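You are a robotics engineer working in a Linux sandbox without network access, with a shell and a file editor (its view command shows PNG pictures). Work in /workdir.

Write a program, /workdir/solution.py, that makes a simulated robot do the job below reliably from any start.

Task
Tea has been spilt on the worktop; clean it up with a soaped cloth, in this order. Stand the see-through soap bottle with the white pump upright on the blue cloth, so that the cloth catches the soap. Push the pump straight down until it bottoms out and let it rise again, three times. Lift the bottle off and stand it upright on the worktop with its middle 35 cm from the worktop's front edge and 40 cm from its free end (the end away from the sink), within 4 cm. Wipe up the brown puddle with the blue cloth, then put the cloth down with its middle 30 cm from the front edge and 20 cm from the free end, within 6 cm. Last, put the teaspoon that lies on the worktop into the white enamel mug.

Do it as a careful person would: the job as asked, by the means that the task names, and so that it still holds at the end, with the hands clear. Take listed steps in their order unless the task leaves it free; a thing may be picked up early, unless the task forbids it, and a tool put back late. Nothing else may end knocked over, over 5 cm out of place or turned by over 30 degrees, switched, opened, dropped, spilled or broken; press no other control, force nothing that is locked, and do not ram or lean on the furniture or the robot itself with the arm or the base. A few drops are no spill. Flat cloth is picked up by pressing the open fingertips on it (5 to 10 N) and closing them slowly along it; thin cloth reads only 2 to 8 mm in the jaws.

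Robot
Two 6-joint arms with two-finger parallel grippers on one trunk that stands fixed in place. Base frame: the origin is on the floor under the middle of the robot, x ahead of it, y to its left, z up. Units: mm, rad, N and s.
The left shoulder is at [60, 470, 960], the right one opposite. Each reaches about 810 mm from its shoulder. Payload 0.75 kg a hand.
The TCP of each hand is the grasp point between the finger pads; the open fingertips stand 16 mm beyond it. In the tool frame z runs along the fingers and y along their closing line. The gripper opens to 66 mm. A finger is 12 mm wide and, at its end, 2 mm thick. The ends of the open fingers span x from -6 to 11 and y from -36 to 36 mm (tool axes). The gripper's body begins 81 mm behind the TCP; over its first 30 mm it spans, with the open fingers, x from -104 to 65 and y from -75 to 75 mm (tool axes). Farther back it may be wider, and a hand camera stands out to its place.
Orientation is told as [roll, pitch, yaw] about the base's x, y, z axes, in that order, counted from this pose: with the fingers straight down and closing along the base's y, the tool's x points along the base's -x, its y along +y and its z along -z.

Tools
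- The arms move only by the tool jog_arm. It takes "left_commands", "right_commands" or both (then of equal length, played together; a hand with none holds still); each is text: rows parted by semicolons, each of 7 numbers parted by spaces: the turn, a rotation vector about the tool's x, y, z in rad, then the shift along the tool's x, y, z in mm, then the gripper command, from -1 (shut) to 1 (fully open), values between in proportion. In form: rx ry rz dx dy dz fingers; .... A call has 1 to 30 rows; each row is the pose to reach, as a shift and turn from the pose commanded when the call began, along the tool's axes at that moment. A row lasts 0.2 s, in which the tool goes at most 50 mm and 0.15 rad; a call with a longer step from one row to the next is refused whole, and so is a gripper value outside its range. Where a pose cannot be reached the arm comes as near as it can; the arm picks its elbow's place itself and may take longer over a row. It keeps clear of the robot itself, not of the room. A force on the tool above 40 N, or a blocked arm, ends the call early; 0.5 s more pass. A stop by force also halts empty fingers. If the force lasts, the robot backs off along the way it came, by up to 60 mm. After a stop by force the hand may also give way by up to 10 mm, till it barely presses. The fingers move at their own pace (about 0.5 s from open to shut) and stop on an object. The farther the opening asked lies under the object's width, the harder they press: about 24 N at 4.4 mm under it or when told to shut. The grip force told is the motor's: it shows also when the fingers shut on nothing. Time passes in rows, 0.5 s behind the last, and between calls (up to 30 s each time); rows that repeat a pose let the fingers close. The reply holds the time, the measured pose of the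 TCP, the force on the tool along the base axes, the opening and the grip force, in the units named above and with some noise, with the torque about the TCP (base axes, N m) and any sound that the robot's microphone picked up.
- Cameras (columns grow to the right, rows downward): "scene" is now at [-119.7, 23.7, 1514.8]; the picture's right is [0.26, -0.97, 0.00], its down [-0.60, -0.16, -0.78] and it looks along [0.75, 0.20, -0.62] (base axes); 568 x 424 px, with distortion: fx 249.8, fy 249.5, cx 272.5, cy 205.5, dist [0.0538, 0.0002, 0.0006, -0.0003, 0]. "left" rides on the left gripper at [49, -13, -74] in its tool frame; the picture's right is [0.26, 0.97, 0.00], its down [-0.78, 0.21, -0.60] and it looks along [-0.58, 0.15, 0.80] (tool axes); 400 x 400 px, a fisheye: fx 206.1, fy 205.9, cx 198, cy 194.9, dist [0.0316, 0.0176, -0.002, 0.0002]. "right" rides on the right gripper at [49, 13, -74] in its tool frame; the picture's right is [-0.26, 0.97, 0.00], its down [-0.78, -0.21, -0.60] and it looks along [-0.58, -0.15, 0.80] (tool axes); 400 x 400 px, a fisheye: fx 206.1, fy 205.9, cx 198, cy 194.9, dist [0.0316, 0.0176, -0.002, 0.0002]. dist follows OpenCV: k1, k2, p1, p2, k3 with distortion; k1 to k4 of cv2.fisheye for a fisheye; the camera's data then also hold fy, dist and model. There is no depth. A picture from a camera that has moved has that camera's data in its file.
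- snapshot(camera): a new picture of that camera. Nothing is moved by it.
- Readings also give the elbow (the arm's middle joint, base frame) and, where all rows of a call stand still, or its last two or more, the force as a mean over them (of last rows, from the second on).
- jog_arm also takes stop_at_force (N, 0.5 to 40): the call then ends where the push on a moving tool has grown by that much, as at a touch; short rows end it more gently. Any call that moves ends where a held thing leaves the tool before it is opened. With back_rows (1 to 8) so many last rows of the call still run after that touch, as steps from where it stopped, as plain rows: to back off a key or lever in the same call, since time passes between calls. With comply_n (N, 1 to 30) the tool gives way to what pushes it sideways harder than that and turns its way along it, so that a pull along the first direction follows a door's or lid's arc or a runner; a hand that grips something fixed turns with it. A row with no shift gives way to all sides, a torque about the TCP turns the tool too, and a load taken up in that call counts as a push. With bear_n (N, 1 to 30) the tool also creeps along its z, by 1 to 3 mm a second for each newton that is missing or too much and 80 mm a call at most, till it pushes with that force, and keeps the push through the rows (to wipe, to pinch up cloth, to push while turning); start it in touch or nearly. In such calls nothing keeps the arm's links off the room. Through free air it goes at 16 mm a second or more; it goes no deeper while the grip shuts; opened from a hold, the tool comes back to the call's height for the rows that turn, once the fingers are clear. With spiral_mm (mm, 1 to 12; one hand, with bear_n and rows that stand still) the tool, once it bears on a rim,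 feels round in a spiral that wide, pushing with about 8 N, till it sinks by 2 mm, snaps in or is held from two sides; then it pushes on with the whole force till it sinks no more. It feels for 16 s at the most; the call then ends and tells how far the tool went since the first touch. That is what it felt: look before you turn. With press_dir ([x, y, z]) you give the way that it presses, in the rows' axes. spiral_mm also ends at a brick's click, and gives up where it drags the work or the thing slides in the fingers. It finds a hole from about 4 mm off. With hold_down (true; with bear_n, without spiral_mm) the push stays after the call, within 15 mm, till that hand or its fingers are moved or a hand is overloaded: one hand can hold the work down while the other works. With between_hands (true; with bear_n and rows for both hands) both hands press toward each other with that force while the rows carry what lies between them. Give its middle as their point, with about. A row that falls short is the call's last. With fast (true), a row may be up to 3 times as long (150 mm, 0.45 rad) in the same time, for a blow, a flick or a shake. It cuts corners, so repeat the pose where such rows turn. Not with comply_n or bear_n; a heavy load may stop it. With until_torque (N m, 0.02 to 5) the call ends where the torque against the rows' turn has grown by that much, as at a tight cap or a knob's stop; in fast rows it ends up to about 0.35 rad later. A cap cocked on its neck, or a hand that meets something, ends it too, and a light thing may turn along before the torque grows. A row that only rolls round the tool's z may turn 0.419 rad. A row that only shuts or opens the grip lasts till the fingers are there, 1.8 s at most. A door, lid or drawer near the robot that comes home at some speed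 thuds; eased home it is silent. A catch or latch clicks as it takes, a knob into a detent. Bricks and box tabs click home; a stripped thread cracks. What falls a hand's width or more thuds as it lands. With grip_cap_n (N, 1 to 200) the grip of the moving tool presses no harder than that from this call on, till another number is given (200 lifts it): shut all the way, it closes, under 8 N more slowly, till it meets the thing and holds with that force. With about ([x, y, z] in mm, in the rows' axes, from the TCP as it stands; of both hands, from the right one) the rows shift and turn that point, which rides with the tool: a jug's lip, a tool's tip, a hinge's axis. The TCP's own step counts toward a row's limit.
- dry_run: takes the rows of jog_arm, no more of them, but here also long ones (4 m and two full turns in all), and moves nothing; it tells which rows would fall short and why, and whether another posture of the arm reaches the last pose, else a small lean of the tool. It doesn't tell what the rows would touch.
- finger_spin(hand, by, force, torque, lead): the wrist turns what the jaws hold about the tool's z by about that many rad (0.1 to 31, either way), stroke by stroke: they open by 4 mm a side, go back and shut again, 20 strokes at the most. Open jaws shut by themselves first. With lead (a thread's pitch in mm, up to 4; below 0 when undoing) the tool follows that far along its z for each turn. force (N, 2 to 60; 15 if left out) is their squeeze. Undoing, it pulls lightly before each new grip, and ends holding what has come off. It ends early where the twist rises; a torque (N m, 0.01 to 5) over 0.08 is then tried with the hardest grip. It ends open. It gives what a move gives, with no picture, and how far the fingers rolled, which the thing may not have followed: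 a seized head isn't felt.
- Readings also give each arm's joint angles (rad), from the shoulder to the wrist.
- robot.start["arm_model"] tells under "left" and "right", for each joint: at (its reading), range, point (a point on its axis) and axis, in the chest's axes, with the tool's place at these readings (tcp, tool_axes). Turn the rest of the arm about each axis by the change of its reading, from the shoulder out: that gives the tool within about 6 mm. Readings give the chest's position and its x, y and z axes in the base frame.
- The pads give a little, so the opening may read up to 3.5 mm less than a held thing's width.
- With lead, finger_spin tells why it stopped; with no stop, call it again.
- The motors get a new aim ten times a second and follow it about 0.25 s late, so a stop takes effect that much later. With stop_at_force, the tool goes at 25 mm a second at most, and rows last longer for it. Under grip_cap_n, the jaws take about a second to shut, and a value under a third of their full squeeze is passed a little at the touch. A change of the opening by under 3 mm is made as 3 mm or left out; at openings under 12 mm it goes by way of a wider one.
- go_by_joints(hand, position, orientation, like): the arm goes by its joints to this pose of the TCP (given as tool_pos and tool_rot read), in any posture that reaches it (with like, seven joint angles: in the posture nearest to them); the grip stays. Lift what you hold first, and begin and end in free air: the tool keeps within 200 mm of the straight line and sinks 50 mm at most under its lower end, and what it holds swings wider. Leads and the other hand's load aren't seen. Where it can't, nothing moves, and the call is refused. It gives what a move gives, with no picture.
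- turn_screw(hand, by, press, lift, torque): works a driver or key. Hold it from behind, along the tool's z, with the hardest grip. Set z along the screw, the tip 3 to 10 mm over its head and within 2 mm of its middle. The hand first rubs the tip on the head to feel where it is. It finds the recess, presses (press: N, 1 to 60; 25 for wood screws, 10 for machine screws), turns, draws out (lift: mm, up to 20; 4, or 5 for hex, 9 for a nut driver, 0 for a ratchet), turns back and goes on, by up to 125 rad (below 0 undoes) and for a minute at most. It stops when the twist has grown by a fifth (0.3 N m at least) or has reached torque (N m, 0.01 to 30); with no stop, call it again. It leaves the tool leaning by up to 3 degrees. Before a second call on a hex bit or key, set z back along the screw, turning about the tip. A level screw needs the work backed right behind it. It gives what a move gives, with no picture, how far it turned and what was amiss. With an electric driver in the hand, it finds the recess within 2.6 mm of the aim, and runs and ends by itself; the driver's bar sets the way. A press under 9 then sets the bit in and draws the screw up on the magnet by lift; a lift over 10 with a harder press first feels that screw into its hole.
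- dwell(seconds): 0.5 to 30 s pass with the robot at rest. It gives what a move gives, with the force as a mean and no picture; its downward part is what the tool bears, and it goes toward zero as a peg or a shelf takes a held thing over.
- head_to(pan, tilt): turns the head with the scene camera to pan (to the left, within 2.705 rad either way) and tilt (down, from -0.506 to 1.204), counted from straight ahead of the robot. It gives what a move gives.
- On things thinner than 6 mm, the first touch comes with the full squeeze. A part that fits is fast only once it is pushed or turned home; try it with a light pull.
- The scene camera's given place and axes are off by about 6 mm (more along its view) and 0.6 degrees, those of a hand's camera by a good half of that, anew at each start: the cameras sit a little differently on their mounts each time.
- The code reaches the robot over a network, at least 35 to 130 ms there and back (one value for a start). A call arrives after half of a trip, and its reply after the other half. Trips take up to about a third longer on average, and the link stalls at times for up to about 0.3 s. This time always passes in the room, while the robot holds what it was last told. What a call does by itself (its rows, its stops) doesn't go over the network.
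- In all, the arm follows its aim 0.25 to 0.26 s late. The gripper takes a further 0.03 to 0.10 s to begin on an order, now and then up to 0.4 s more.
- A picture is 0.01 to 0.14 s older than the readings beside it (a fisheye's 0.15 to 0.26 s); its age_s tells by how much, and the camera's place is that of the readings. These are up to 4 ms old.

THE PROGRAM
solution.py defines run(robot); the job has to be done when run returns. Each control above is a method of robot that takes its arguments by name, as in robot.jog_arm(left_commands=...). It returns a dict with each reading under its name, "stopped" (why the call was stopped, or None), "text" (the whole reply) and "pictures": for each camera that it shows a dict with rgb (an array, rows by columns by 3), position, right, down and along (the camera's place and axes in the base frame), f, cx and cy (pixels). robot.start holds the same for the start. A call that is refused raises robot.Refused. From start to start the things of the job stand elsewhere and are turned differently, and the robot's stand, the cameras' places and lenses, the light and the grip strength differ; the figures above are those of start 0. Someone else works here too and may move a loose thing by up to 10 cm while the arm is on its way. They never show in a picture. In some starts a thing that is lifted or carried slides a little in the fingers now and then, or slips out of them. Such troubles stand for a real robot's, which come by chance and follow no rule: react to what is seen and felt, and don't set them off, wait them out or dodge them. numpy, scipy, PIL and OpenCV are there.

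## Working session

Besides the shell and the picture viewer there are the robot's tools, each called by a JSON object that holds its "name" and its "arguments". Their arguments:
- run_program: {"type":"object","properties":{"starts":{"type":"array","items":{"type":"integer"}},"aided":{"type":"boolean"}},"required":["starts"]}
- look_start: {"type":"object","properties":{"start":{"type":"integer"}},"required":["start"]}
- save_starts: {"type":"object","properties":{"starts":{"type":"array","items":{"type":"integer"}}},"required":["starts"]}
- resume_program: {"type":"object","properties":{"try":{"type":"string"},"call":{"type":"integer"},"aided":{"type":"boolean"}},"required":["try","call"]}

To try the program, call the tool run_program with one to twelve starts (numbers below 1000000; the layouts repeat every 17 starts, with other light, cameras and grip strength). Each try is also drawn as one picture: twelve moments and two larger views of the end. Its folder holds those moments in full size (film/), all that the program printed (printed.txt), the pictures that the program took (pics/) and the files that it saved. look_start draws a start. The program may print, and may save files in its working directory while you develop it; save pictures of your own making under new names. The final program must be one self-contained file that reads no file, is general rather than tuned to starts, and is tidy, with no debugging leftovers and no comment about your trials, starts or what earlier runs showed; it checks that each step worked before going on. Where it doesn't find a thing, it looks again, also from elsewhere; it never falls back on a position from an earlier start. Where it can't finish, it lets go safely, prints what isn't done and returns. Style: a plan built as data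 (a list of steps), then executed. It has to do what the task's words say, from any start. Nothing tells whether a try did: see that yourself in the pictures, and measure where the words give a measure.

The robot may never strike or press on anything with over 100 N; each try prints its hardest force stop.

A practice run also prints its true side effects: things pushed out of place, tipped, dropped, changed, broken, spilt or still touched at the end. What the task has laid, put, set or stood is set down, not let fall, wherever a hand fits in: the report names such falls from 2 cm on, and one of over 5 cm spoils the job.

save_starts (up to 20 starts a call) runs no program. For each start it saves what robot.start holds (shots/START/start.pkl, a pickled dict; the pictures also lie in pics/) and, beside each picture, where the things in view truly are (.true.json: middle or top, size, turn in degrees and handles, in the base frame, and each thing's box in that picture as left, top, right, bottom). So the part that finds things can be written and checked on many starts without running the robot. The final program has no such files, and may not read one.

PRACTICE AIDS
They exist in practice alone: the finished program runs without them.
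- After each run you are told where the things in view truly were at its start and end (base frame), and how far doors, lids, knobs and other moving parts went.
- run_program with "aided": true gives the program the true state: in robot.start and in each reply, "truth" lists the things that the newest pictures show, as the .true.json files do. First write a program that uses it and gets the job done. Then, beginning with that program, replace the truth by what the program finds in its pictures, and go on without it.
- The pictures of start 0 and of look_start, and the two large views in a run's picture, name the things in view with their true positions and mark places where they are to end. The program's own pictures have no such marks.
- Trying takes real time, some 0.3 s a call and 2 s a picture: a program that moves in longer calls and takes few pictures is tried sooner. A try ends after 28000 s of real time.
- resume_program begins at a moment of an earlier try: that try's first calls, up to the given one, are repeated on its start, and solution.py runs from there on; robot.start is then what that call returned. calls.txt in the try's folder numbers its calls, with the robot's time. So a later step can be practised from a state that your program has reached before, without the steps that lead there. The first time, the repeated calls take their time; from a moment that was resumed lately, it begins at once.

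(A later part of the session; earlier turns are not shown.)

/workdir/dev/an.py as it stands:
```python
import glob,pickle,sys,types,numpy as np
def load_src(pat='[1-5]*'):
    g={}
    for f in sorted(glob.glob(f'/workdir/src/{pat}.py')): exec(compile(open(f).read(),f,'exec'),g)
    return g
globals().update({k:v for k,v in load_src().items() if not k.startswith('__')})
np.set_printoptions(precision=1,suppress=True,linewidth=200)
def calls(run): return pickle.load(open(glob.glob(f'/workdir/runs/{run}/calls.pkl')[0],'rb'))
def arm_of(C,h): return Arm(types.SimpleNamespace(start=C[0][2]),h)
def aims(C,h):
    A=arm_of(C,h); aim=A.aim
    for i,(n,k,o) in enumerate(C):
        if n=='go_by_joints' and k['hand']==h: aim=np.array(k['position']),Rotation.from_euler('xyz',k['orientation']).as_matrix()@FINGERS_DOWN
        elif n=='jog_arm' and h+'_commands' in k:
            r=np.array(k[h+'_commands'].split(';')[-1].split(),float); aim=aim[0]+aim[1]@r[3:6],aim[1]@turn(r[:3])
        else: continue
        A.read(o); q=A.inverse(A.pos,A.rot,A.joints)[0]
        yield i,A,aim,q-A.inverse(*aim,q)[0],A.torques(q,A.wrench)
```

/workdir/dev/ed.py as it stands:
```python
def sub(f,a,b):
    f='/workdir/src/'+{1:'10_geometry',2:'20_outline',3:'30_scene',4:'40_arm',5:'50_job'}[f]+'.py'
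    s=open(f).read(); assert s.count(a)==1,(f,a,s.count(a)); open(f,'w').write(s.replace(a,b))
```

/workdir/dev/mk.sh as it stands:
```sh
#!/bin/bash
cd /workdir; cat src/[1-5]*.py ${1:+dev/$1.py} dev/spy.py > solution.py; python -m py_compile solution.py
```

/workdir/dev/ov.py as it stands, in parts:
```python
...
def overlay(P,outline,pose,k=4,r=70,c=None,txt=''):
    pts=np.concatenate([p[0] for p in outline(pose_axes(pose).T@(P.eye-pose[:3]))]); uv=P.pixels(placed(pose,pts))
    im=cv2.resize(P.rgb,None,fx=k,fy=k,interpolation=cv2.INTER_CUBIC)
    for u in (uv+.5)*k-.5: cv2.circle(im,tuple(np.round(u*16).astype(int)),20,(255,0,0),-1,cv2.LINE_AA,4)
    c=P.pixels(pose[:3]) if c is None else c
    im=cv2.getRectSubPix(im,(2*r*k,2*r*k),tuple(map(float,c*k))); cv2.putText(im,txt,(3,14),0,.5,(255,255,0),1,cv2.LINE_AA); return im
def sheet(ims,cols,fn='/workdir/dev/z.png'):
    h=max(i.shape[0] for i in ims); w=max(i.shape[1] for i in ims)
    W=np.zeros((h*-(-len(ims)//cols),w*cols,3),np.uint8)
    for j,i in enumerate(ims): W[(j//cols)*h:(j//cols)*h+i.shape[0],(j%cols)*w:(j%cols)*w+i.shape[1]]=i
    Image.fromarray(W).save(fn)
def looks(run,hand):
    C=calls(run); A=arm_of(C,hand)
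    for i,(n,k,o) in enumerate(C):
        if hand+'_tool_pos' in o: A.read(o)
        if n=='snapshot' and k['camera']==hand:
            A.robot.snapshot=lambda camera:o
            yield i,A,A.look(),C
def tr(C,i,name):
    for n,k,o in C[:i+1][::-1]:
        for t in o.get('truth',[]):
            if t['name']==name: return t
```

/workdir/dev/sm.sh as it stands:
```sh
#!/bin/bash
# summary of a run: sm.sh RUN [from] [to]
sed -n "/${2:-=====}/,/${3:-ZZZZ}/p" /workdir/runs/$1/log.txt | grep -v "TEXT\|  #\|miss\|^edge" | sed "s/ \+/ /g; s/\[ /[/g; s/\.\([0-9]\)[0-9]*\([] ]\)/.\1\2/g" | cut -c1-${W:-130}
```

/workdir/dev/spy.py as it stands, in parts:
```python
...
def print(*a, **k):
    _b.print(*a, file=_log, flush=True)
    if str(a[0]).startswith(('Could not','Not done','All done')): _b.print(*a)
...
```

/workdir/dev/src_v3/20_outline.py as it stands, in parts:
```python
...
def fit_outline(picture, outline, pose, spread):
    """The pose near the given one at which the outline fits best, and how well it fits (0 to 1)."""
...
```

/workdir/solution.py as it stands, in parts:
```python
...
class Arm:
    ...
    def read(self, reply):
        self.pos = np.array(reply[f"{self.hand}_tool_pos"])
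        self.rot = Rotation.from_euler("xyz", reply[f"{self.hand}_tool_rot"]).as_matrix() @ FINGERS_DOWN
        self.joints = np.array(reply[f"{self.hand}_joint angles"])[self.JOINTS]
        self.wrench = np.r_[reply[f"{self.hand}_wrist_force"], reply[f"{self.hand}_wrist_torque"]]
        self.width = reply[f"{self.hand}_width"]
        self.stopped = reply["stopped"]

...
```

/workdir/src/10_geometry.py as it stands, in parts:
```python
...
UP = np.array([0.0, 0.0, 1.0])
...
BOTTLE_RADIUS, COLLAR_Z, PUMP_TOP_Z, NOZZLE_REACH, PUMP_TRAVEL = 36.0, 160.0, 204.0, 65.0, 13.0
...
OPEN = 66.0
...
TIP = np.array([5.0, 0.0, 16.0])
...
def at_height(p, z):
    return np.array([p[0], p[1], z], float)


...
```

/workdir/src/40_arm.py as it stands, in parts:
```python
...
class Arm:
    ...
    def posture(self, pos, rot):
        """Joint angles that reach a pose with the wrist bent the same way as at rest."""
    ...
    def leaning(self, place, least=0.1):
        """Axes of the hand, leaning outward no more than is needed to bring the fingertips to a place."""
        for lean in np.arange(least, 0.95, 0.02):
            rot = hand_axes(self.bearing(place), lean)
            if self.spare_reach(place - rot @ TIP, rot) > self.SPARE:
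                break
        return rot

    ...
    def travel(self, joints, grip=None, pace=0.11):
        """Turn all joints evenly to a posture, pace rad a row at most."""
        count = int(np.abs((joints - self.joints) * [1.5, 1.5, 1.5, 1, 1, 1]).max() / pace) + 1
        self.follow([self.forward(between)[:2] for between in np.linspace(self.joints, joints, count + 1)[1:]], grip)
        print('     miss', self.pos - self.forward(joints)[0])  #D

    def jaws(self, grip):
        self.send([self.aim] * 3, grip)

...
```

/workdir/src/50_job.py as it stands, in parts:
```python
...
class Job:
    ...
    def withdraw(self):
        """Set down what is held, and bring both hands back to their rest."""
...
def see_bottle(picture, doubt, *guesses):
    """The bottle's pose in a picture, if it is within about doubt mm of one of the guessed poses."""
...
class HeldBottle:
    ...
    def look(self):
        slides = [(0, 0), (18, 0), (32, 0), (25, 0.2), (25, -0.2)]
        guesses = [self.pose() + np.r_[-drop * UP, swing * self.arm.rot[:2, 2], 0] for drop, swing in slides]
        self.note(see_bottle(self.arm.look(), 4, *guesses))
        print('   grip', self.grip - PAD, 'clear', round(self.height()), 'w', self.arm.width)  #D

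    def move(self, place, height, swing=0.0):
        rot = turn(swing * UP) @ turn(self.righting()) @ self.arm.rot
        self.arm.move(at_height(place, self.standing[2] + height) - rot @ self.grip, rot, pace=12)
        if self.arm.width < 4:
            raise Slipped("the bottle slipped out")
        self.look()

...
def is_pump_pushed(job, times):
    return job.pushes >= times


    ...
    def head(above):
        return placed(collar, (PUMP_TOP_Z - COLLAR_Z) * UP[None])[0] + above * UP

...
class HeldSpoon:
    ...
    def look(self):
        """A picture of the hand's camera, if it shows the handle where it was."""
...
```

View /workdir/dev/z.png

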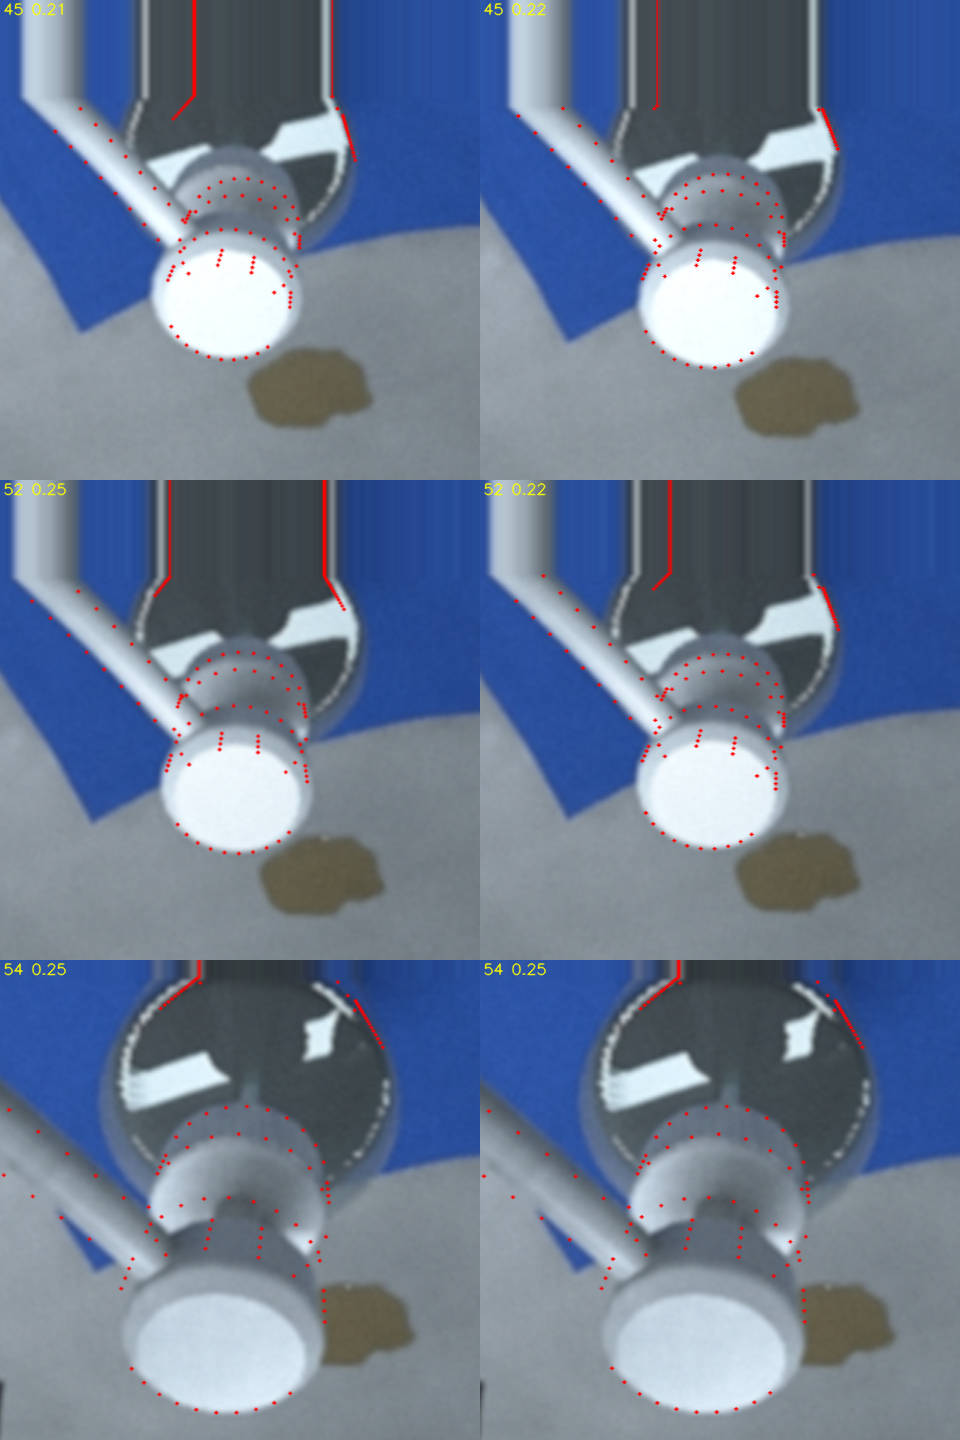

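```bash
cd /workdir/dev; cat > t51.py <<'E'
from ov import *
run='020_start25'
ims=[]
rng=np.random.default_rng(1)
for i,A,P,C in looks(run,'left'):
    if A.rot[2,2]<-0.8 and A.pos[2]>1120 and len(ims)<6 and i<70:
        print(i,A.pos, {k:v for k,v in tr(C,i,'soap pump bottle').items() if k!='box'},{k:v for k,v in tr(C,i,'soap pump').items() if k!='box'})
        res=[]
        for k in range(24):
            g=np.array([485,186,1072,0,0,np.radians(203)])+rng.normal(size=6)*[6,6,8,.06,.06,.1]
            res.append(fit_outline(P,bottle_outline,g,[5,5,5,.04,.04,.1]))
        res.sort(key=lambda r:-r[1])
        for pose,fit in res[:4]: print('   ',pose[:3],np.degrees(pose[3:]),round(fit,3))
        pose,fit=res[0]
        ims.append(overlay(P,bottle_outline,pose,k=3,r=80,txt=f'{i} {fit:.2f}'))
        ims.append(P.rgb)
sheet(ims,2)
E
python t51.py
```

```text
camera [ 2.7 -2.6 -2.8] 0.62
45 [ 489.8  182.6 1188.6] {'name': 'soap pump bottle', 'centre': [482.0, 191.0, 995.0], 'size': [72.0, 71.0, 162.0], 'yaw': 110.0, 'tilt': 0, 'foot_top_z': [914.0, 1076.0]} {'name': 'soap pump', 'centre': [474.0, 188.0, 1108.0], 'handles': [[482.0, 191.0, 1118.0]], 'moves': 'slides', 'axis': [0.0, 0.0, -1.0], 'now': -0.0, 'shut_open': [0.0, 13.0]}
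    [ 487.1  185.9 1062.8] [ -1.1   0.2 198.5] 0.229
    [ 484.2  189.1 1070.5] [ -0.   -3.2 201.4] 0.223
    [ 482.4  188.6 1073.8] [ -2.2  -3.3 201.5] 0.222
    [ 482.4  188.6 1073.8] [ -2.2  -3.4 201.5] 0.221
52 [ 489.2  183.8 1185.4] {'name': 'soap pump bottle', 'centre': [482.0, 191.0, 995.0], 'size': [72.0, 71.0, 162.0], 'yaw': 110.0, 'tilt': 0, 'foot_top_z': [914.0, 1076.0]} {'name': 'soap pump', 'centre': [474.0, 188.0, 1108.0], 'handles': [[482.0, 191.0, 1118.0]], 'moves': 'slides', 'axis': [0.0, 0.0, -1.0], 'now': -0.0, 'shut_open': [0.0, 13.0]}
    [ 482.8  188.1 1072.2] [ -2.3  -2.5 201.4] 0.254
    [ 482.8  188.1 1072.4] [ -2.3  -2.5 201.5] 0.254
    [ 487.1  187.7 1064.7] [ -2.4   0.4 201.6] 0.251
    [ 486.3  185.7 1064.7] [ -1.3  -0.4 198.5] 0.249
54 [ 492.3  186.5 1140. ] {'name': 'soap pump bottle', 'centre': [482.0, 191.0, 995.0], 'size': [72.0, 71.0, 162.0], 'yaw': 110.0, 'tilt': 0, 'foot_top_z': [914.0, 1076.0]} {'name': 'soap pump', 'centre': [474.0, 188.0, 1108.0], 'handles': [[482.0, 191.0, 1118.0]], 'moves': 'slides', 'axis': [0.0, 0.0, -1.0], 'now': -0.0, 'shut_open': [0.0, 13.0]}
    [ 481.   190.5 1076. ] [ -1.9  -3.8 202.2] 0.26
    [ 481.   190.6 1076.1] [ -1.8  -3.9 202.2] 0.258
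    [ 479.7  191.4 1077.7] [ -2.2  -4.4 205. ] 0.257
    [ 479.5  191.4 1078.2] [ -2.1  -4.7 204.1] 0.256
```

View /workdir/dev/z.png

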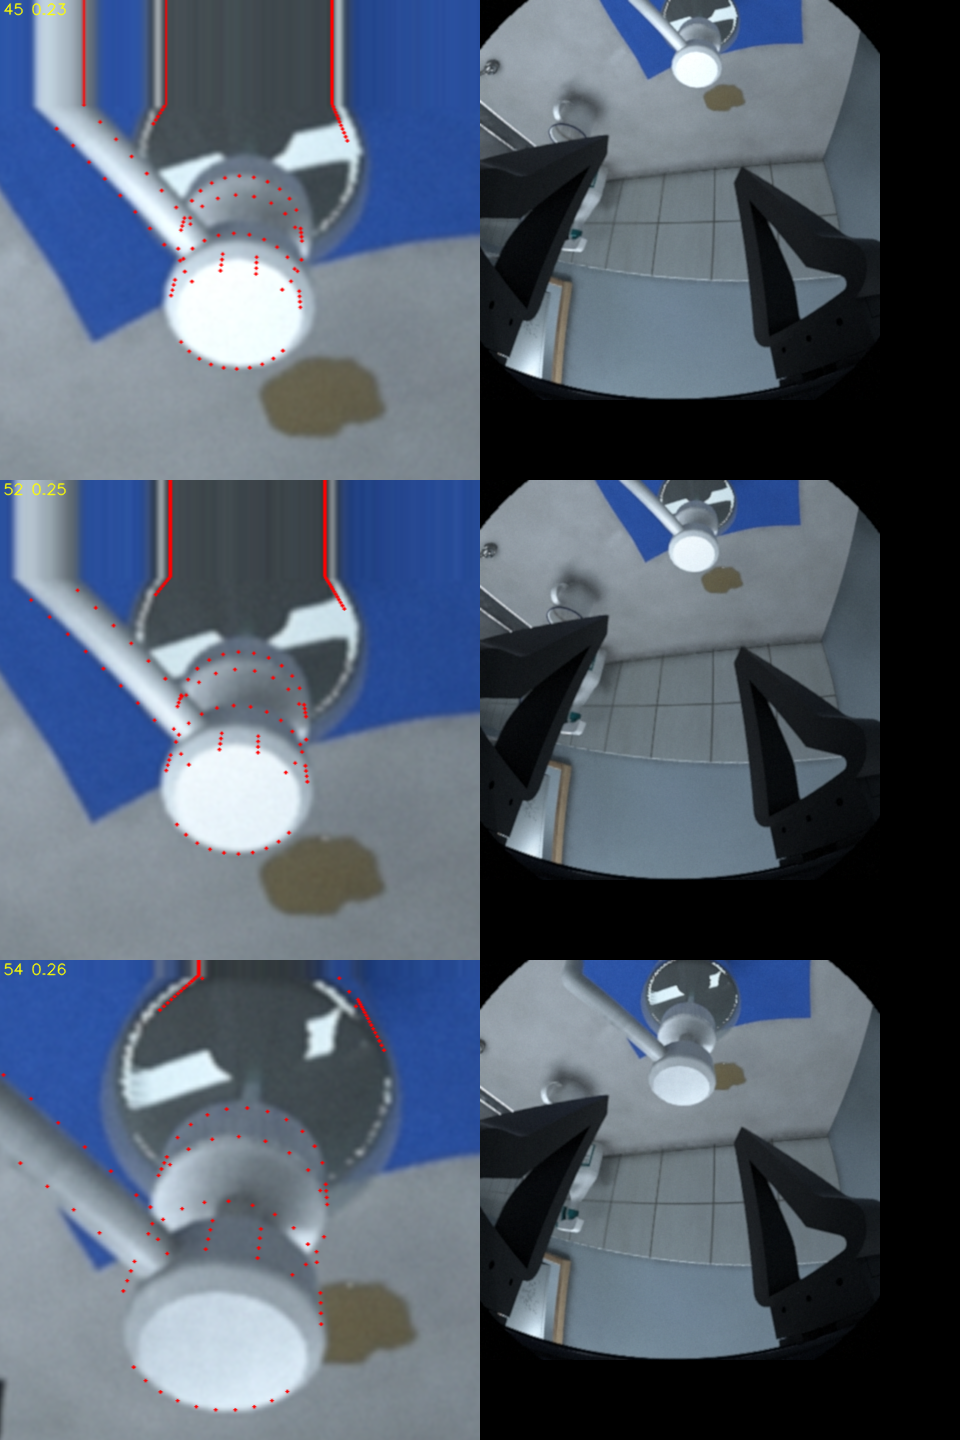

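```bash
cd /workdir/dev; mkdir -p src_v4; cp ../src/*.py src_v4/; python - <<'E'
from ed import sub
sub(5,'''    rot = arm.leaning(head(45))
    arm.travel(arm.posture(head(55) - rot @ TIP, rot), OPEN)
    collar = see_bottle(arm.look(), 14, collar)
    arm.move(head(30) - rot @ TIP, rot)
    while not is_pump_pushed(job, times):
''','''    rot = arm.leaning(head(45))
    arm.travel(arm.posture(head(0) - rot @ (TIP + 65 * UP), rot), OPEN)
    collar = see_bottle(arm.look(), 14, collar)
    while not is_pump_pushed(job, times):
        arm.move(head(0) - rot @ (TIP + 33 * UP), rot, pace=12, grip=OPEN)
''')
sub(5,'''        arm.move(at_height(arm.pos, (head(30) - rot @ TIP)[2]), rot, pace=8)
        arm.jaws(OPEN)
    job.withdraw()
''','''        arm.move(at_height(arm.pos, (head(20) - rot @ TIP)[2]), rot, pace=8)
    job.withdraw()
''')
E
sed -n '/^def push_pump/,/^def is_bottle_at/p' ../src/50_job.py; ./mk.sh
```

```text
def push_pump(job, times):
    """Push the pump's head down with the shut fingertips and let it rise, looking at it before each push."""
    if not is_bottle_on_cloth(job):
        return stand_bottle_on_cloth(job)
    arm, collar = job.left, job.find(find_bottle)

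    def head(above):
        return placed(collar, (PUMP_TOP_Z - COLLAR_Z) * UP[None])[0] + above * UP

    rot = arm.leaning(head(45))
    arm.travel(arm.posture(head(0) - rot @ (TIP + 65 * UP), rot), OPEN)
    collar = see_bottle(arm.look(), 14, collar)
    while not is_pump_pushed(job, times):
        arm.move(head(0) - rot @ (TIP + 33 * UP), rot, pace=12, grip=OPEN)
        collar = see_bottle(arm.look(), 5, collar)
        arm.jaws(0)
        arm.move(head(10) - rot @ TIP, rot, pace=8)
        sunk = head(0)[2] - press_to_stop(arm)
        print('PUSH sunk', round(sunk, 1), 'off', (arm.at(TIP) - head(0))[:2], 'lean', round(np.degrees(np.arccos(-rot[2, 2]))))  #D
        if not 0 < sunk < 2 * PUMP_TRAVEL:
            raise Trouble("the fingertips missed the pump")
        job.pushes += 1
        arm.move(at_height(arm.pos, (head(20) - rot @ TIP)[2]), rot, pace=8)
    job.withdraw()


def is_bottle_at(job, spot):
```

{"name": "run_program", "arguments": {"starts": [42,49,65,59,34,37,41,44], "aided": true}}

```text
start 42: the program ran to its end; ended at 337 s after 180 calls; force stops 0; side effects: none; picture: runs/021_start42/film.png
truly, at the start (base frame, mm): soap pump bottle middle [450.0, -30.0, 991.0], turned 90.0 degrees; microfibre cloth middle [446.0, 191.0, 913.0], its own corners [[589.0, 65.0, 913.0], [575.0, 324.0, 913.0], [312.0, 313.0, 913.0], [327.0, 54.0, 914.0]], 100% lying open; soap pump middle [441.0, -30.0, 1104.0], slid to -0.0 (shut 0.0, open 13.0); left sink unit worktop top [588.0, 43.0, 910.0], turned -90.0 degrees; teaspoon middle [397.0, -262.0, 917.0], turned 77.0 degrees; enamel mug middle [595.0, -111.0, 950.0], turned 162.0 degrees
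truly, at the end (base frame, mm): soap pump bottle middle [646.0, 22.0, 991.0], turned 108.0 degrees; microfibre cloth middle [600.0, 212.0, 921.0], its own corners [[647.0, 62.0, 913.0], [590.0, 311.0, 913.0], [493.0, 302.0, 913.0], [490.0, 165.0, 914.0]], 49% lying open; soap pump middle [638.0, 19.0, 1104.0], slid to -0.0 (shut 0.0, open 13.0); left sink unit worktop top [588.0, 43.0, 910.0], turned -90.0 degrees; teaspoon middle [607.0, -98.0, 967.0], turned -136.0 degrees; enamel mug middle [591.0, -112.0, 950.0], turned 164.0 degrees
truly, parts that move: soap pump slides from 0 (shut) to 13 (open) mm: -0 at the start, -0 to 13 on the way, -0 at the end; glass cleaner trigger turns from 0 (shut) to 20 (open) degrees: -0 at the start, -0 to -0 on the way, -0 at the end; sink unit cupboard door turns from 0 (shut) to 94 (open) degrees: 0 at the start, 0 to 0 on the way, 0 at the end
Could not put the spoon into the mug: stopped in row 9 (right hand): the held thing left the tool; the commanded pose is now the measured one
All done.

start 49: the program ran to its end; ended at 310 s after 164 calls; force stops 0; side effects: none; picture: runs/021_start49/film.png
truly, at the start (base frame, mm): soap pump bottle middle [450.0, -30.0, 991.0], turned 90.0 degrees; microfibre cloth middle [446.0, 191.0, 913.0], its own corners [[589.0, 65.0, 913.0], [575.0, 324.0, 913.0], [312.0, 313.0, 913.0], [327.0, 54.0, 914.0]], 100% lying open; soap pump middle [441.0, -30.0, 1104.0], slid to -0.0 (shut 0.0, open 13.0); left sink unit worktop top [588.0, 43.0, 910.0], turned -90.0 degrees; teaspoon middle [387.0, -112.0, 917.0], turned -11.0 degrees; enamel mug middle [552.0, -223.0, 950.0], turned -162.0 degrees
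truly, at the end (base frame, mm): soap pump bottle middle [637.0, 2.0, 991.0], turned 103.0 degrees; microfibre cloth middle [601.0, 212.0, 921.0], its own corners [[587.0, 79.0, 913.0], [550.0, 281.0, 913.0], [503.0, 329.0, 913.0], [558.0, 86.0, 914.0]], 50% lying open; soap pump middle [628.0, 0.0, 1104.0], slid to -0.0 (shut 0.0, open 13.0); left sink unit worktop top [588.0, 43.0, 910.0], turned -90.0 degrees; teaspoon middle [587.0, -209.0, 970.0], turned -143.0 degrees; enamel mug middle [552.0, -222.0, 950.0], turned -162.0 degrees
truly, parts that move: soap pump slides from 0 (shut) to 13 (open) mm: -0 at the start, -0 to 13 on the way, -0 at the end; glass cleaner trigger turns from 0 (shut) to 20 (open) degrees: -0 at the start, -0 to -0 on the way, -0 at the end; sink unit cupboard door turns from 0 (shut) to 94 (open) degrees: 0 at the start, 0 to 0 on the way, 0 at the end; tap spout turns from 0 (shut) to 60 (open) degrees: 0 at the start, 0 to 0 on the way, 0 at the end
All done.

start 65: the program ran to its end; ended at 324 s after 166 calls; force stops 0; side effects: none; picture: runs/021_start65/film.png
truly, at the start (base frame, mm): soap pump bottle middle [500.0, 70.0, 991.0], turned 90.0 degrees; microfibre cloth middle [496.0, 291.0, 913.0], its own corners [[639.0, 165.0, 913.0], [625.0, 424.0, 913.0], [362.0, 413.0, 913.0], [377.0, 154.0, 914.0]], 100% lying open; soap pump middle [491.0, 70.0, 1104.0], slid to -0.0 (shut 0.0, open 13.0); left sink unit worktop top [638.0, 143.0, 910.0], turned -90.0 degrees; teaspoon middle [396.0, -146.0, 917.0], turned 136.0 degrees; enamel mug middle [600.0, -119.0, 950.0], turned -98.0 degrees
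truly, at the end (base frame, mm): soap pump bottle middle [675.0, 118.0, 991.0], turned 124.0 degrees; microfibre cloth middle [638.0, 319.0, 921.0], its own corners [[606.0, 185.0, 913.0], [645.0, 432.0, 913.0], [539.0, 399.0, 913.0], [546.0, 243.0, 914.0]], 46% lying open; soap pump middle [667.0, 113.0, 1104.0], slid to -0.0 (shut 0.0, open 13.0); left sink unit worktop top [638.0, 143.0, 910.0], turned -90.0 degrees; teaspoon middle [613.0, -93.0, 967.0], turned -127.0 degrees; enamel mug middle [600.0, -119.0, 950.0], turned -98.0 degrees
truly, parts that move: soap pump slides from 0 (shut) to 13 (open) mm: -0 at the start, -0 to 13 on the way, -0 at the end; glass cleaner trigger turns from 0 (shut) to 20 (open) degrees: -0 at the start, -0 to -0 on the way, -0 at the end; sink unit cupboard door turns from 0 (shut) to 94 (open) degrees: 0 at the start, 0 to 0 on the way, 0 at the end
All done.

start 59: the program ran to its end; ended at 311 s after 157 calls; force stops 0; side effects: none; picture: runs/021_start59/film.png
truly, at the start (base frame, mm): soap pump bottle middle [450.0, -30.0, 991.0], turned 90.0 degrees; microfibre cloth middle [446.0, 191.0, 913.0], its own corners [[589.0, 65.0, 913.0], [575.0, 324.0, 913.0], [312.0, 313.0, 913.0], [327.0, 54.0, 914.0]], 100% lying open; soap pump middle [441.0, -30.0, 1104.0], slid to -0.0 (shut 0.0, open 13.0); left sink unit worktop top [588.0, 43.0, 910.0], turned -90.0 degrees; teaspoon middle [397.0, -262.0, 917.0], turned 77.0 degrees; enamel mug middle [595.0, -111.0, 950.0], turned 162.0 degrees
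truly, at the end (base frame, mm): soap pump bottle middle [625.0, 15.0, 991.0], turned 104.0 degrees; microfibre cloth middle [590.0, 220.0, 923.0], its own corners [[634.0, 81.0, 913.0], [575.0, 314.0, 913.0], [489.0, 312.0, 914.0], [486.0, 200.0, 915.0]], 42% lying open; soap pump middle [617.0, 13.0, 1104.0], slid to -0.0 (shut 0.0, open 13.0); left sink unit worktop top [588.0, 43.0, 910.0], turned -90.0 degrees; teaspoon middle [607.0, -99.0, 966.0], turned -136.0 degrees; enamel mug middle [589.0, -110.0, 950.0], turned 160.0 degrees
truly, parts that move: soap pump slides from 0 (shut) to 13 (open) mm: -0 at the start, -0 to 13 on the way, -0 at the end; glass cleaner trigger turns from 0 (shut) to 20 (open) degrees: -0 at the start, -0 to -0 on the way, -0 at the end; sink unit cupboard door turns from 0 (shut) to 94 (open) degrees: 0 at the start, 0 to 0 on the way, 0 at the end
All done.

start 34: the program ran to its end; ended at 318 s after 162 calls; force stops 0; side effects: none; picture: runs/021_start34/film.png
truly, at the start (base frame, mm): soap pump bottle middle [450.0, 20.0, 991.0], turned 90.0 degrees; microfibre cloth middle [446.0, 241.0, 913.0], its own corners [[589.0, 115.0, 913.0], [575.0, 374.0, 913.0], [312.0, 363.0, 913.0], [327.0, 104.0, 914.0]], 100% lying open; soap pump middle [441.0, 20.0, 1104.0], slid to -0.0 (shut 0.0, open 13.0); left sink unit worktop top [588.0, 93.0, 910.0], turned -90.0 degrees; teaspoon middle [398.0, -171.0, 917.0], turned 123.0 degrees; enamel mug middle [631.0, -70.0, 950.0], turned 7.0 degrees
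truly, at the end (base frame, mm): soap pump bottle middle [634.0, 66.0, 991.0], turned 111.0 degrees; microfibre cloth middle [579.0, 255.0, 924.0], its own corners [[557.0, 120.0, 913.0], [591.0, 313.0, 912.0], [481.0, 343.0, 913.0], [512.0, 197.0, 931.0]], 38% lying open; soap pump middle [625.0, 63.0, 1104.0], slid to -0.0 (shut 0.0, open 13.0); left sink unit worktop top [588.0, 93.0, 910.0], turned -90.0 degrees; teaspoon middle [620.0, -65.0, 970.0], turned -124.0 degrees; enamel mug middle [622.0, -81.0, 950.0], turned 7.0 degrees
truly, parts that move: soap pump slides from 0 (shut) to 13 (open) mm: -0 at the start, -0 to 13 on the way, -0 at the end; glass cleaner trigger turns from 0 (shut) to 20 (open) degrees: -0 at the start, -0 to -0 on the way, -0 at the end; sink unit cupboard door turns from 0 (shut) to 94 (open) degrees: 0 at the start, 0 to 0 on the way, 0 at the end
All done.

start 37: the program ran to its end; ended at 297 s after 160 calls; force stops 0; side effects: none; picture: runs/021_start37/film.png
truly, at the start (base frame, mm): soap pump bottle middle [450.0, 120.0, 991.0], turned 90.0 degrees; microfibre cloth middle [446.0, 341.0, 913.0], its own corners [[589.0, 215.0, 913.0], [575.0, 474.0, 913.0], [312.0, 463.0, 913.0], [327.0, 204.0, 914.0]], 100% lying open; soap pump middle [441.0, 120.0, 1104.0], slid to -0.0 (shut 0.0, open 13.0); left sink unit worktop top [588.0, 193.0, 910.0], turned -90.0 degrees; teaspoon middle [387.0, -5.0, 917.0], turned -18.0 degrees; enamel mug middle [560.0, -33.0, 950.0], turned 133.0 degrees; soap pump collar middle [450.0, 120.0, 997.0], turned 90.0 degrees; tap spout middle [750.0, -480.0, 1182.0], turned to 0.0 degrees (shut 0.0, open 60.0)
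truly, at the end (base frame, mm): soap pump bottle middle [622.0, 172.0, 991.0], turned 125.0 degrees; microfibre cloth middle [581.0, 368.0, 923.0], its own corners [[535.0, 256.0, 913.0], [585.0, 444.0, 912.0], [490.0, 459.0, 913.0], [502.0, 285.0, 914.0]], 41% lying open; soap pump middle [615.0, 166.0, 1104.0], slid to -0.0 (shut 0.0, open 13.0); left sink unit worktop top [588.0, 193.0, 910.0], turned -90.0 degrees; teaspoon middle [580.0, -28.0, 969.0], turned -115.0 degrees; enamel mug middle [560.0, -33.0, 950.0], turned 133.0 degrees; tap spout middle [750.0, -480.0, 1182.0], turned to 0.0 degrees (shut 0.0, open 60.0)
truly, parts that move: soap pump slides from 0 (shut) to 13 (open) mm: -0 at the start, -0 to 13 on the way, -0 at the end; tap spout turns from 0 (shut) to 60 (open) degrees: 0 at the start, 0 to 0 on the way, 0 at the end; glass cleaner trigger turns from 0 (shut) to 20 (open) degrees: -0 at the start, -0 to -0 on the way, -0 at the end; sink unit cupboard door turns from 0 (shut) to 94 (open) degrees: 0 at the start, 0 to 0 on the way, 0 at the end
All done.

start 41: the program ran to its end; ended at 422 s after 221 calls; force stops 0; side effects: none; picture: runs/021_start41/film.png
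truly, at the start (base frame, mm): soap pump bottle middle [450.0, 70.0, 991.0], turned 90.0 degrees; microfibre cloth middle [446.0, 291.0, 913.0], its own corners [[589.0, 165.0, 913.0], [575.0, 424.0, 913.0], [312.0, 413.0, 913.0], [327.0, 154.0, 914.0]], 100% lying open; soap pump middle [441.0, 70.0, 1104.0], slid to -0.0 (shut 0.0, open 13.0); left sink unit worktop top [588.0, 143.0, 910.0], turned -90.0 degrees; teaspoon middle [392.0, -94.0, 917.0], turned -102.0 degrees; enamel mug middle [543.0, -72.0, 950.0], turned 39.0 degrees; soap pump collar middle [450.0, 70.0, 997.0], turned 90.0 degrees
truly, at the end (base frame, mm): soap pump bottle middle [631.0, 121.0, 991.0], turned 115.0 degrees; microfibre cloth middle [592.0, 307.0, 923.0], its own corners [[568.0, 190.0, 913.0], [609.0, 360.0, 912.0], [552.0, 457.0, 919.0], [515.0, 204.0, 914.0]], 41% lying open; soap pump middle [623.0, 117.0, 1104.0], slid to -0.0 (shut 0.0, open 13.0); left sink unit worktop top [588.0, 143.0, 910.0], turned -90.0 degrees; teaspoon middle [539.0, -61.0, 969.0], turned -129.0 degrees; enamel mug middle [543.0, -72.0, 950.0], turned 39.0 degrees
truly, parts that move: soap pump slides from 0 (shut) to 13 (open) mm: -0 at the start, -0 to 13 on the way, -0 at the end; glass cleaner trigger turns from 0 (shut) to 20 (open) degrees: -0 at the start, -0 to -0 on the way, -0 at the end; sink unit cupboard door turns from 0 (shut) to 94 (open) degrees: 0 at the start, 0 to 0 on the way, 0 at the end
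All done.

start 44: the program ran to its end; ended at 323 s after 168 calls; force stops 0; side effects: none; picture: runs/021_start44/film.png
truly, at the start (base frame, mm): soap pump bottle middle [450.0, 20.0, 991.0], turned 90.0 degrees; microfibre cloth middle [446.0, 241.0, 913.0], its own corners [[589.0, 115.0, 913.0], [575.0, 374.0, 913.0], [312.0, 363.0, 913.0], [327.0, 104.0, 914.0]], 100% lying open; soap pump middle [441.0, 20.0, 1104.0], slid to -0.0 (shut 0.0, open 13.0); left sink unit worktop top [588.0, 93.0, 910.0], turned -90.0 degrees; teaspoon middle [377.0, -199.0, 917.0], turned -54.0 degrees; enamel mug middle [538.0, -123.0, 950.0], turned -173.0 degrees
truly, at the end (base frame, mm): soap pump bottle middle [626.0, 62.0, 991.0], turned 111.0 degrees; microfibre cloth middle [585.0, 247.0, 924.0], its own corners [[615.0, 126.0, 913.0], [614.0, 303.0, 912.0], [499.0, 359.0, 913.0], [528.0, 132.0, 914.0]], 45% lying open; soap pump middle [618.0, 59.0, 1104.0], slid to -0.0 (shut 0.0, open 13.0); left sink unit worktop top [588.0, 93.0, 910.0], turned -90.0 degrees; teaspoon middle [567.0, -112.0, 967.0], turned -137.0 degrees; enamel mug middle [538.0, -123.0, 950.0], turned -173.0 degrees
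truly, parts that move: soap pump slides from 0 (shut) to 13 (open) mm: -0 at the start, -0 to 13 on the way, -0 at the end; glass cleaner trigger turns from 0 (shut) to 20 (open) degrees: -0 at the start, -0 to -0 on the way, -0 at the end; sink unit cupboard door turns from 0 (shut) to 94 (open) degrees: 0 at the start, 0 to 0 on the way, 0 at the end
Could not put the spoon into the mug: the spoon is not in view
All done.
```

```bash
cd /workdir; for r in runs/021_*; do echo -n "$(basename $r) "; sed -n '/===== push the pump/,/===== stand the bottle at/p' $r/log.txt | grep "bottle fit" | awk '{printf "%s ", $NF}'; sed -n '/===== push the pump/,/===== stand the bottle at/p' $r/log.txt | grep PUSH | sed 's/ \+/ /g; s/PUSH sunk//; s/lean/L/' | tr '\n' ';'; echo; done; W=150 dev/sm.sh 021_start44 "put the spoon" "see that the bottle"; cat dev/t50.py
```

```text
021_start34 0.34 0.35 0.34 0.35  20.8 off [-4.06 1.12] L 15; 20.4 off [-2.41 -0.08] L 15; 21.6 off [-2.61 0.59] L 15;
021_start37 0.4 0.37 0.38 0.39  14.4 off [-4.82 0.9 ] L 7; 15.8 off [-2.09 0.82] L 7; 15.1 off [-3.44 -2.11] L 7;
021_start41 0.37 0.36 0.33 0.33  17.1 off [-3.36 2.97] L 11; 21.4 off [-3.52 2.02] L 11; 13.3 off [ 0.68 -0.07] L 11;
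021_start42 0.34 0.34 0.34 0.34  21.3 off [-5.12 -2.53] L 18; 12.3 off [2.51 0.31] L 18; 11.8 off [1.11 0.39] L 18;
021_start44 0.35 0.31 0.31 0.31  14.2 off [1.74 2.94] L 18; 14.4 off [ 1.68 -0.59] L 18; 15.2 off [-1.23 3.47] L 18;
021_start49 0.29 0.28 0.28 0.27  11.0 off [ 1.54 -1.57] L 22; 11.7 off [2.84 0.69] L 22; 11.1 off [5.65 3.26] L 22;
021_start59 0.3 0.28 0.27 0.28  12.1 off [2.31 2.2 ] L 22; 12.2 off [ 1.54 -1.03] L 22; 13.0 off [7.58 4.26] L 22;
021_start65 0.32 0.3 0.3 0.3  16.4 off [ 0.81 -2.12] L 22; 15.2 off [ 0.81 -1.45] L 22; 17.0 off [ 1.95 -0.4 ] L 22;
===== put the spoon into the mug
mug score 0.7 [553.3 -121.1 990. ]
bottle score 0.4 [627.3 62.8 1114. ]
spoon score 0.7 [372.2 -194.6 917. ] 305
leans [0.3 -0. ] 118
camera [3.6 -3.3 -3.1] 0.7
spoon score 0.7 [380.2 -207.6 917. ] 306
spoon score 0.0 [361.2 -192.6 917. ] 283
Could not put the spoon into the mug: the spoon is not in view
mug score 0.7 [553.3 -121.1 990. ]
bottle score 0.3 [627.3 62.8 1114. ]
spoon score 0.8 [432.2 -208.6 917. ] 316
leans [0.3 -0. ] 118
spoon score 0.7 [439.2 -219.6 917. ] 317
spoon score 0.7 [436.2 -214.6 917. ] 319
handle 0.8 ref 0.85
rim score 1.1 [546.3 -129.1 994. ]
choice 20 [56, 56] 55 tip [-81.5 0. 36.1] w 6.0
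handle 0.8 ref 0.85
mug score 0.6 [553.3 -121.1 990. ]
rim score 1.0 [545.3 -129.1 994. ]
MUG line 0.84
===== see that the bottle is still at its place
from ov import *
for run in sys.argv[1:]:
    C=calls(run); s=''
    for i,(n,k,o) in enumerate(C):
        if k.get('bear_n',0)>=15:
            p=tr(C,i,'soap pump')['now']; F=np.linalg.norm(o.get('left_mean force',o['left_wrist_force']))
            s+=(' |' if k['bear_n']==15 else '')+f" {p:.1f}/{F:.0f}"+('!' if o['stopped'] else '')
    print(run[4:],s)
```

View /workdir/runs/021_start44/film.png

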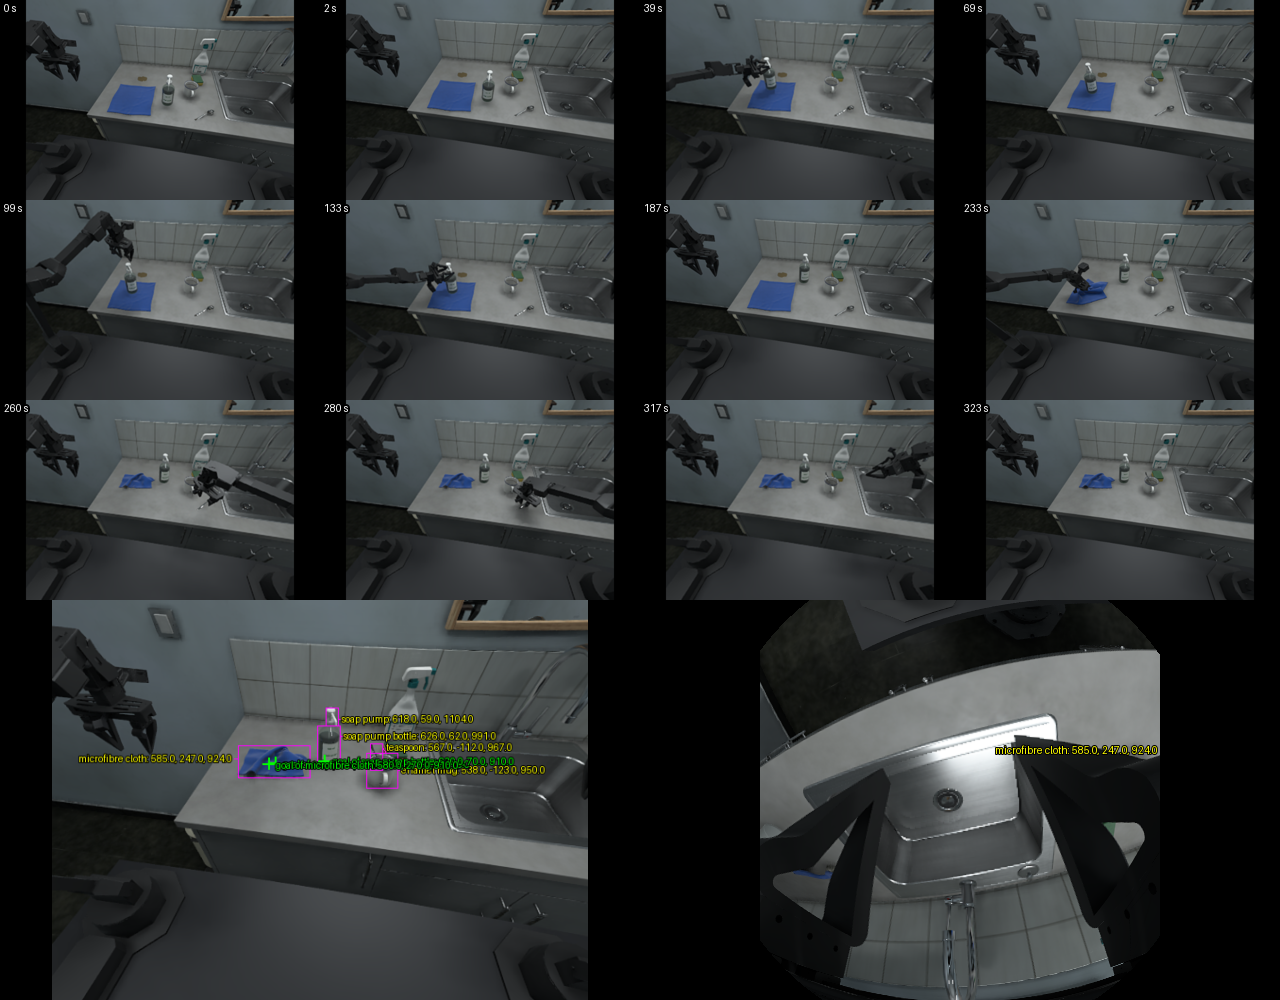

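```bash
cd /workdir/dev; python t50.py $(cd ../runs; ls -d 021_*); python t50.py 020_start25 020_start32 020_start48; for r in 020_start25 020_start32 020_start48 020_start31 019_start31; do grep PUSH ../runs/$r/log.txt | sed 's/ \+/ /g; s/PUSH sunk//; s/lean/L/' | tr '\n' ';'; echo; done
```

```text
start34  | 11.6/23 13.0/28 13.0/34 | 12.2/23 13.0/29 | 11.9/24 13.0/28
start37  | 12.5/24 13.0/28 | 12.8/24 13.0/29 | 12.9/24 13.0/29
start41  | 12.2/22 13.0/28 | 12.2/22 13.0/27 | 13.0/23 13.0/30
start42  | 11.7/28 13.0/31 13.0/37 | 13.0/29 13.0/36 | 13.0/28 13.0/36
start44  | 13.0/25 13.0/34 | 13.0/26 13.0/34 | 12.4/27 13.0/32
start49  | 13.0/26 13.0/33 | 13.0/25 13.0/32 | 13.0/25 13.0/33
start59  | 13.0/27 13.0/35 | 13.0/26 13.0/35 | 13.0/26 13.0/35
start65  | 13.0/22 13.0/28 | 13.0/21 13.0/28 | 13.0/21 13.0/28
start25  | 12.3/26 13.0/30 | 13.0/24 13.0/33 | 12.2/25 13.0/30
start32  | 11.5/26 13.0/29 13.0/34 | 13.0/24 13.0/31 | 12.2/27 13.0/30
start48  | 11.6/24 13.0/27 13.0/31 | 13.0/23 13.0/29 | 11.2/23 13.0/26 13.0/31
 13.1 off [-3.24 0.72] L 28; 15.4 off [3.12 0.09] L 28; 16.4 off [-1.44 0.57] L 28;
 18.9 off [-3.85 2.29] L 21; 18.3 off [ 2.56 -1.14] L 21; 13.4 off [-2.47 2.3 ] L 21;
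 11.4 off [-4.38 1.14] L 22; 11.5 off [ 3.02 -1.17] L 22; 19.0 off [-2.31 0.66] L 22;
 13.5 off [-4.29 2.28] L 23; 13.1 off [ 2.42 -3.13] L 23; 14.5 off [-0.75 0.32] L 23;
 13.5 off [-2.6 3.05] L 23; 13.3 off [2.11 0.25] L 23; 13.9 off [-1.18 5.27] L 23;
```

```bash
cd /workdir; cat runs/01[89]_*/log.txt runs/02*/log.txt | grep PUSH | awk '{print $3}' | sort -n | awk '{a[NR]=$1} END{print NR, a[1],a[2],a[3],a[int(NR/2)],a[NR-3],a[NR-2],a[NR-1],a[NR]}'; for k in "bottle score" "mug score" "rim score" "spoon score" "MUG line" "handle" "bottle fit"; do echo -n "$k: "; cat runs/02*/log.txt | grep "^$k" | awk -v k="$k" '{ if (k=="bottle fit") print $NF; else if (k=="handle") print $2; else print $3}' | sort -n | awk '{a[NR]=$1} END{print NR, a[1],a[2],a[3],a[4],a[5],a[6], "med", a[int(NR/2)]}'; done; cat runs/02*/log.txt | grep "^TEA" | awk '{print $3, substr($5,1,5)}' | sort | uniq -c | sort -k2,2n -k3,3n | head -50
```

```text
114 10.2 11.0 11.1 15.1 22.5 23.4 24.0 25.4
bottle score: 195 0.16 0.16 0.21 0.21 0.22 0.22 med 0.33
mug score: 43 0.41 0.45 0.48 0.5 0.5 0.51 med 0.64
rim score: 36 0.86 0.95 0.95 0.99 1.0 1.01 med 1.08
spoon score: 75 0.0 0.05 0.48 0.53 0.56 0.58 med 0.77
MUG line: 18 0.62 0.69 0.72 0.72 0.73 0.73 med 0.78
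handle: 36 0.78 0.82 0.87 0.9 0.93 0.99 med 1.12
bottle fit: 475 0.21 0.23 0.26 0.27 0.27 0.27 med 0.37
     18 0 0.0
      1 702 0.784
      1 723 0.747
      1 741 0.754
      1 741 0.778
      1 746 0.759
      1 755 0.717
      1 759 0.759
      1 781 0.761
      1 796 0.729
      1 799 0.760
      1 804 0.781
      1 805 0.740
      1 809 0.745
      1 814 0.730
      1 815 0.741
      1 822 0.744
      1 823 0.727
      1 845 0.747
```

```bash
cd /workdir/dev; python - <<'E'
from ed import sub
sub(5,"if not 0 < sunk < 2 * PUMP_TRAVEL:","if not 0 < sunk < 2.5 * PUMP_TRAVEL:")
E
cat > t52.py <<'E'
from ov import *
for run in sys.argv[1:]:
    C=calls(run); s=''
    for i,(n,k,o) in enumerate(C):
        for t in o.get('truth',[]):
            if t['name']=='soap pump' and t['now']>0.5 and k.get('bear_n',0)<15: s+=f" {i}:{t['now']:.1f}"
    print(run,s)
E
python t52.py $(cd ../runs; ls -d 018_* 019_* 020_* 021_*) | awk 'NF>1'
```

```text
(no output)
```

```bash
cd /workdir; cat > dev/final.sh <<'E'
#!/bin/bash
cd /workdir; cat src/[1-5]*.py | grep -v '#D$' > solution.py; python -m py_compile solution.py
E
chmod +x dev/final.sh; dev/final.sh; wc solution.py; awk 'length>120{print FILENAME": "FNR": "length}' solution.py; grep -n "print\|open(\|truth\|#D" solution.py; python -m pyflakes solution.py 2>&1 | head; python - <<'E'
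import ast,re,collections
s=open('/workdir/solution.py').read(); t=ast.parse(s)
names=collections.Counter(re.findall(r'[A-Za-z_]\w*',s))
for n in ast.walk(t):
    if isinstance(n,(ast.FunctionDef,ast.ClassDef)) and names[n.name]<2: print('unused def',n.name)
    if isinstance(n,ast.Attribute) and isinstance(n.ctx,ast.Store) and not any(isinstance(m,ast.Attribute) and isinstance(m.ctx,ast.Load) and m.attr==n.attr for m in ast.walk(t)): print('unused attr',n.attr)
    if isinstance(n,ast.FunctionDef):
        st={m.id for m in ast.walk(n) if isinstance(m,ast.Name) and isinstance(m.ctx,ast.Store)}|{a.arg for a in n.args.args}
        ld={m.id for m in ast.walk(n) if isinstance(m,ast.Name) and isinstance(m.ctx,ast.Load)}
        if st-ld-{'_','self'}: print(n.name,'unused',st-ld-{'_','self'})
for n in t.body:
    if isinstance(n,ast.Assign):
        for m in ast.walk(n):
            if isinstance(m,ast.Name) and isinstance(m.ctx,ast.Store) and names[m.id]<2: print('unused const',m.id)
E
grep -n "#" solution.py | grep -v "# -----"
```

```text
 1197  6840 55360 solution.py
solution.py: 429: 126
solution.py: 646: 122
solution.py: 963: 125
1177:            print(f"Could not {step.name}: {trouble}")
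1195:            print("Not done: " + "; ".join(left.name for left in PLAN[index:]))
1197:    print("All done.")
python3.13: No module named pyflakes
look unused {'fit'}
unused attr wrench
14:# Sizes in mm.
21:# Places in the tool frame: the middle of the pads, the fingertips, and the hand's bulky parts.
124:# An outline is a list of pieces: (points, tangents, outward directions, shade), where shade is
125:# +1 if the inside is lighter than the outside, -1 if it is darker and 0 if it may be either.
468:    view.paint_over(hidden)         # the fingers, and what lies beyond the edge
469:    clutter = view.busy() ** 3      # the hand's soft shadow counts for little
479:    SPARE = 25.0                                                # near full stretch, friction reads as a great force
480:    STIFFNESS = np.array([1000.0, 195, 300, 200, 200, 200])     # N m per rad
495:        self.aim, self.grip = (self.pos, self.rot), self.width      # what was last commanded
497:        self.load = 0.0                                             # weight of what is held, in N
657:    GAZES = [(0.15, 0.8), (0.35, 0.72), (-0.1, 0.88)]       # pan and tilt of the head
658:    LOOKOUTS = [(200, 620), (250, 250), (380, 520)]         # where a hand looks, from the front edge and the free end
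664:        self.holding = None                 # the arm that holds the cloth or the spoon
665:        self.scene_error = np.zeros(3)      # from where the scene camera sees a place to where the left hand finds it
781:            if abs(way @ arm.rot[:, 1]) > 6:        # a finger may be over the collar: go aside first
860:    with contextlib.suppress(Trouble):      # a stop by force is the bottom, too
919:    with contextlib.suppress(Slipped):      # folds come and go between the closing fingers
1007:        self.way = unit(toward(heading) @ arm.rot * [1, 0, 1])      # to the bowl's tip, in the tool frame
1010:        self.trail = []                                             # postures on the way to the mug
1103:    with contextlib.suppress(Trouble):      # the hand may hide it
```

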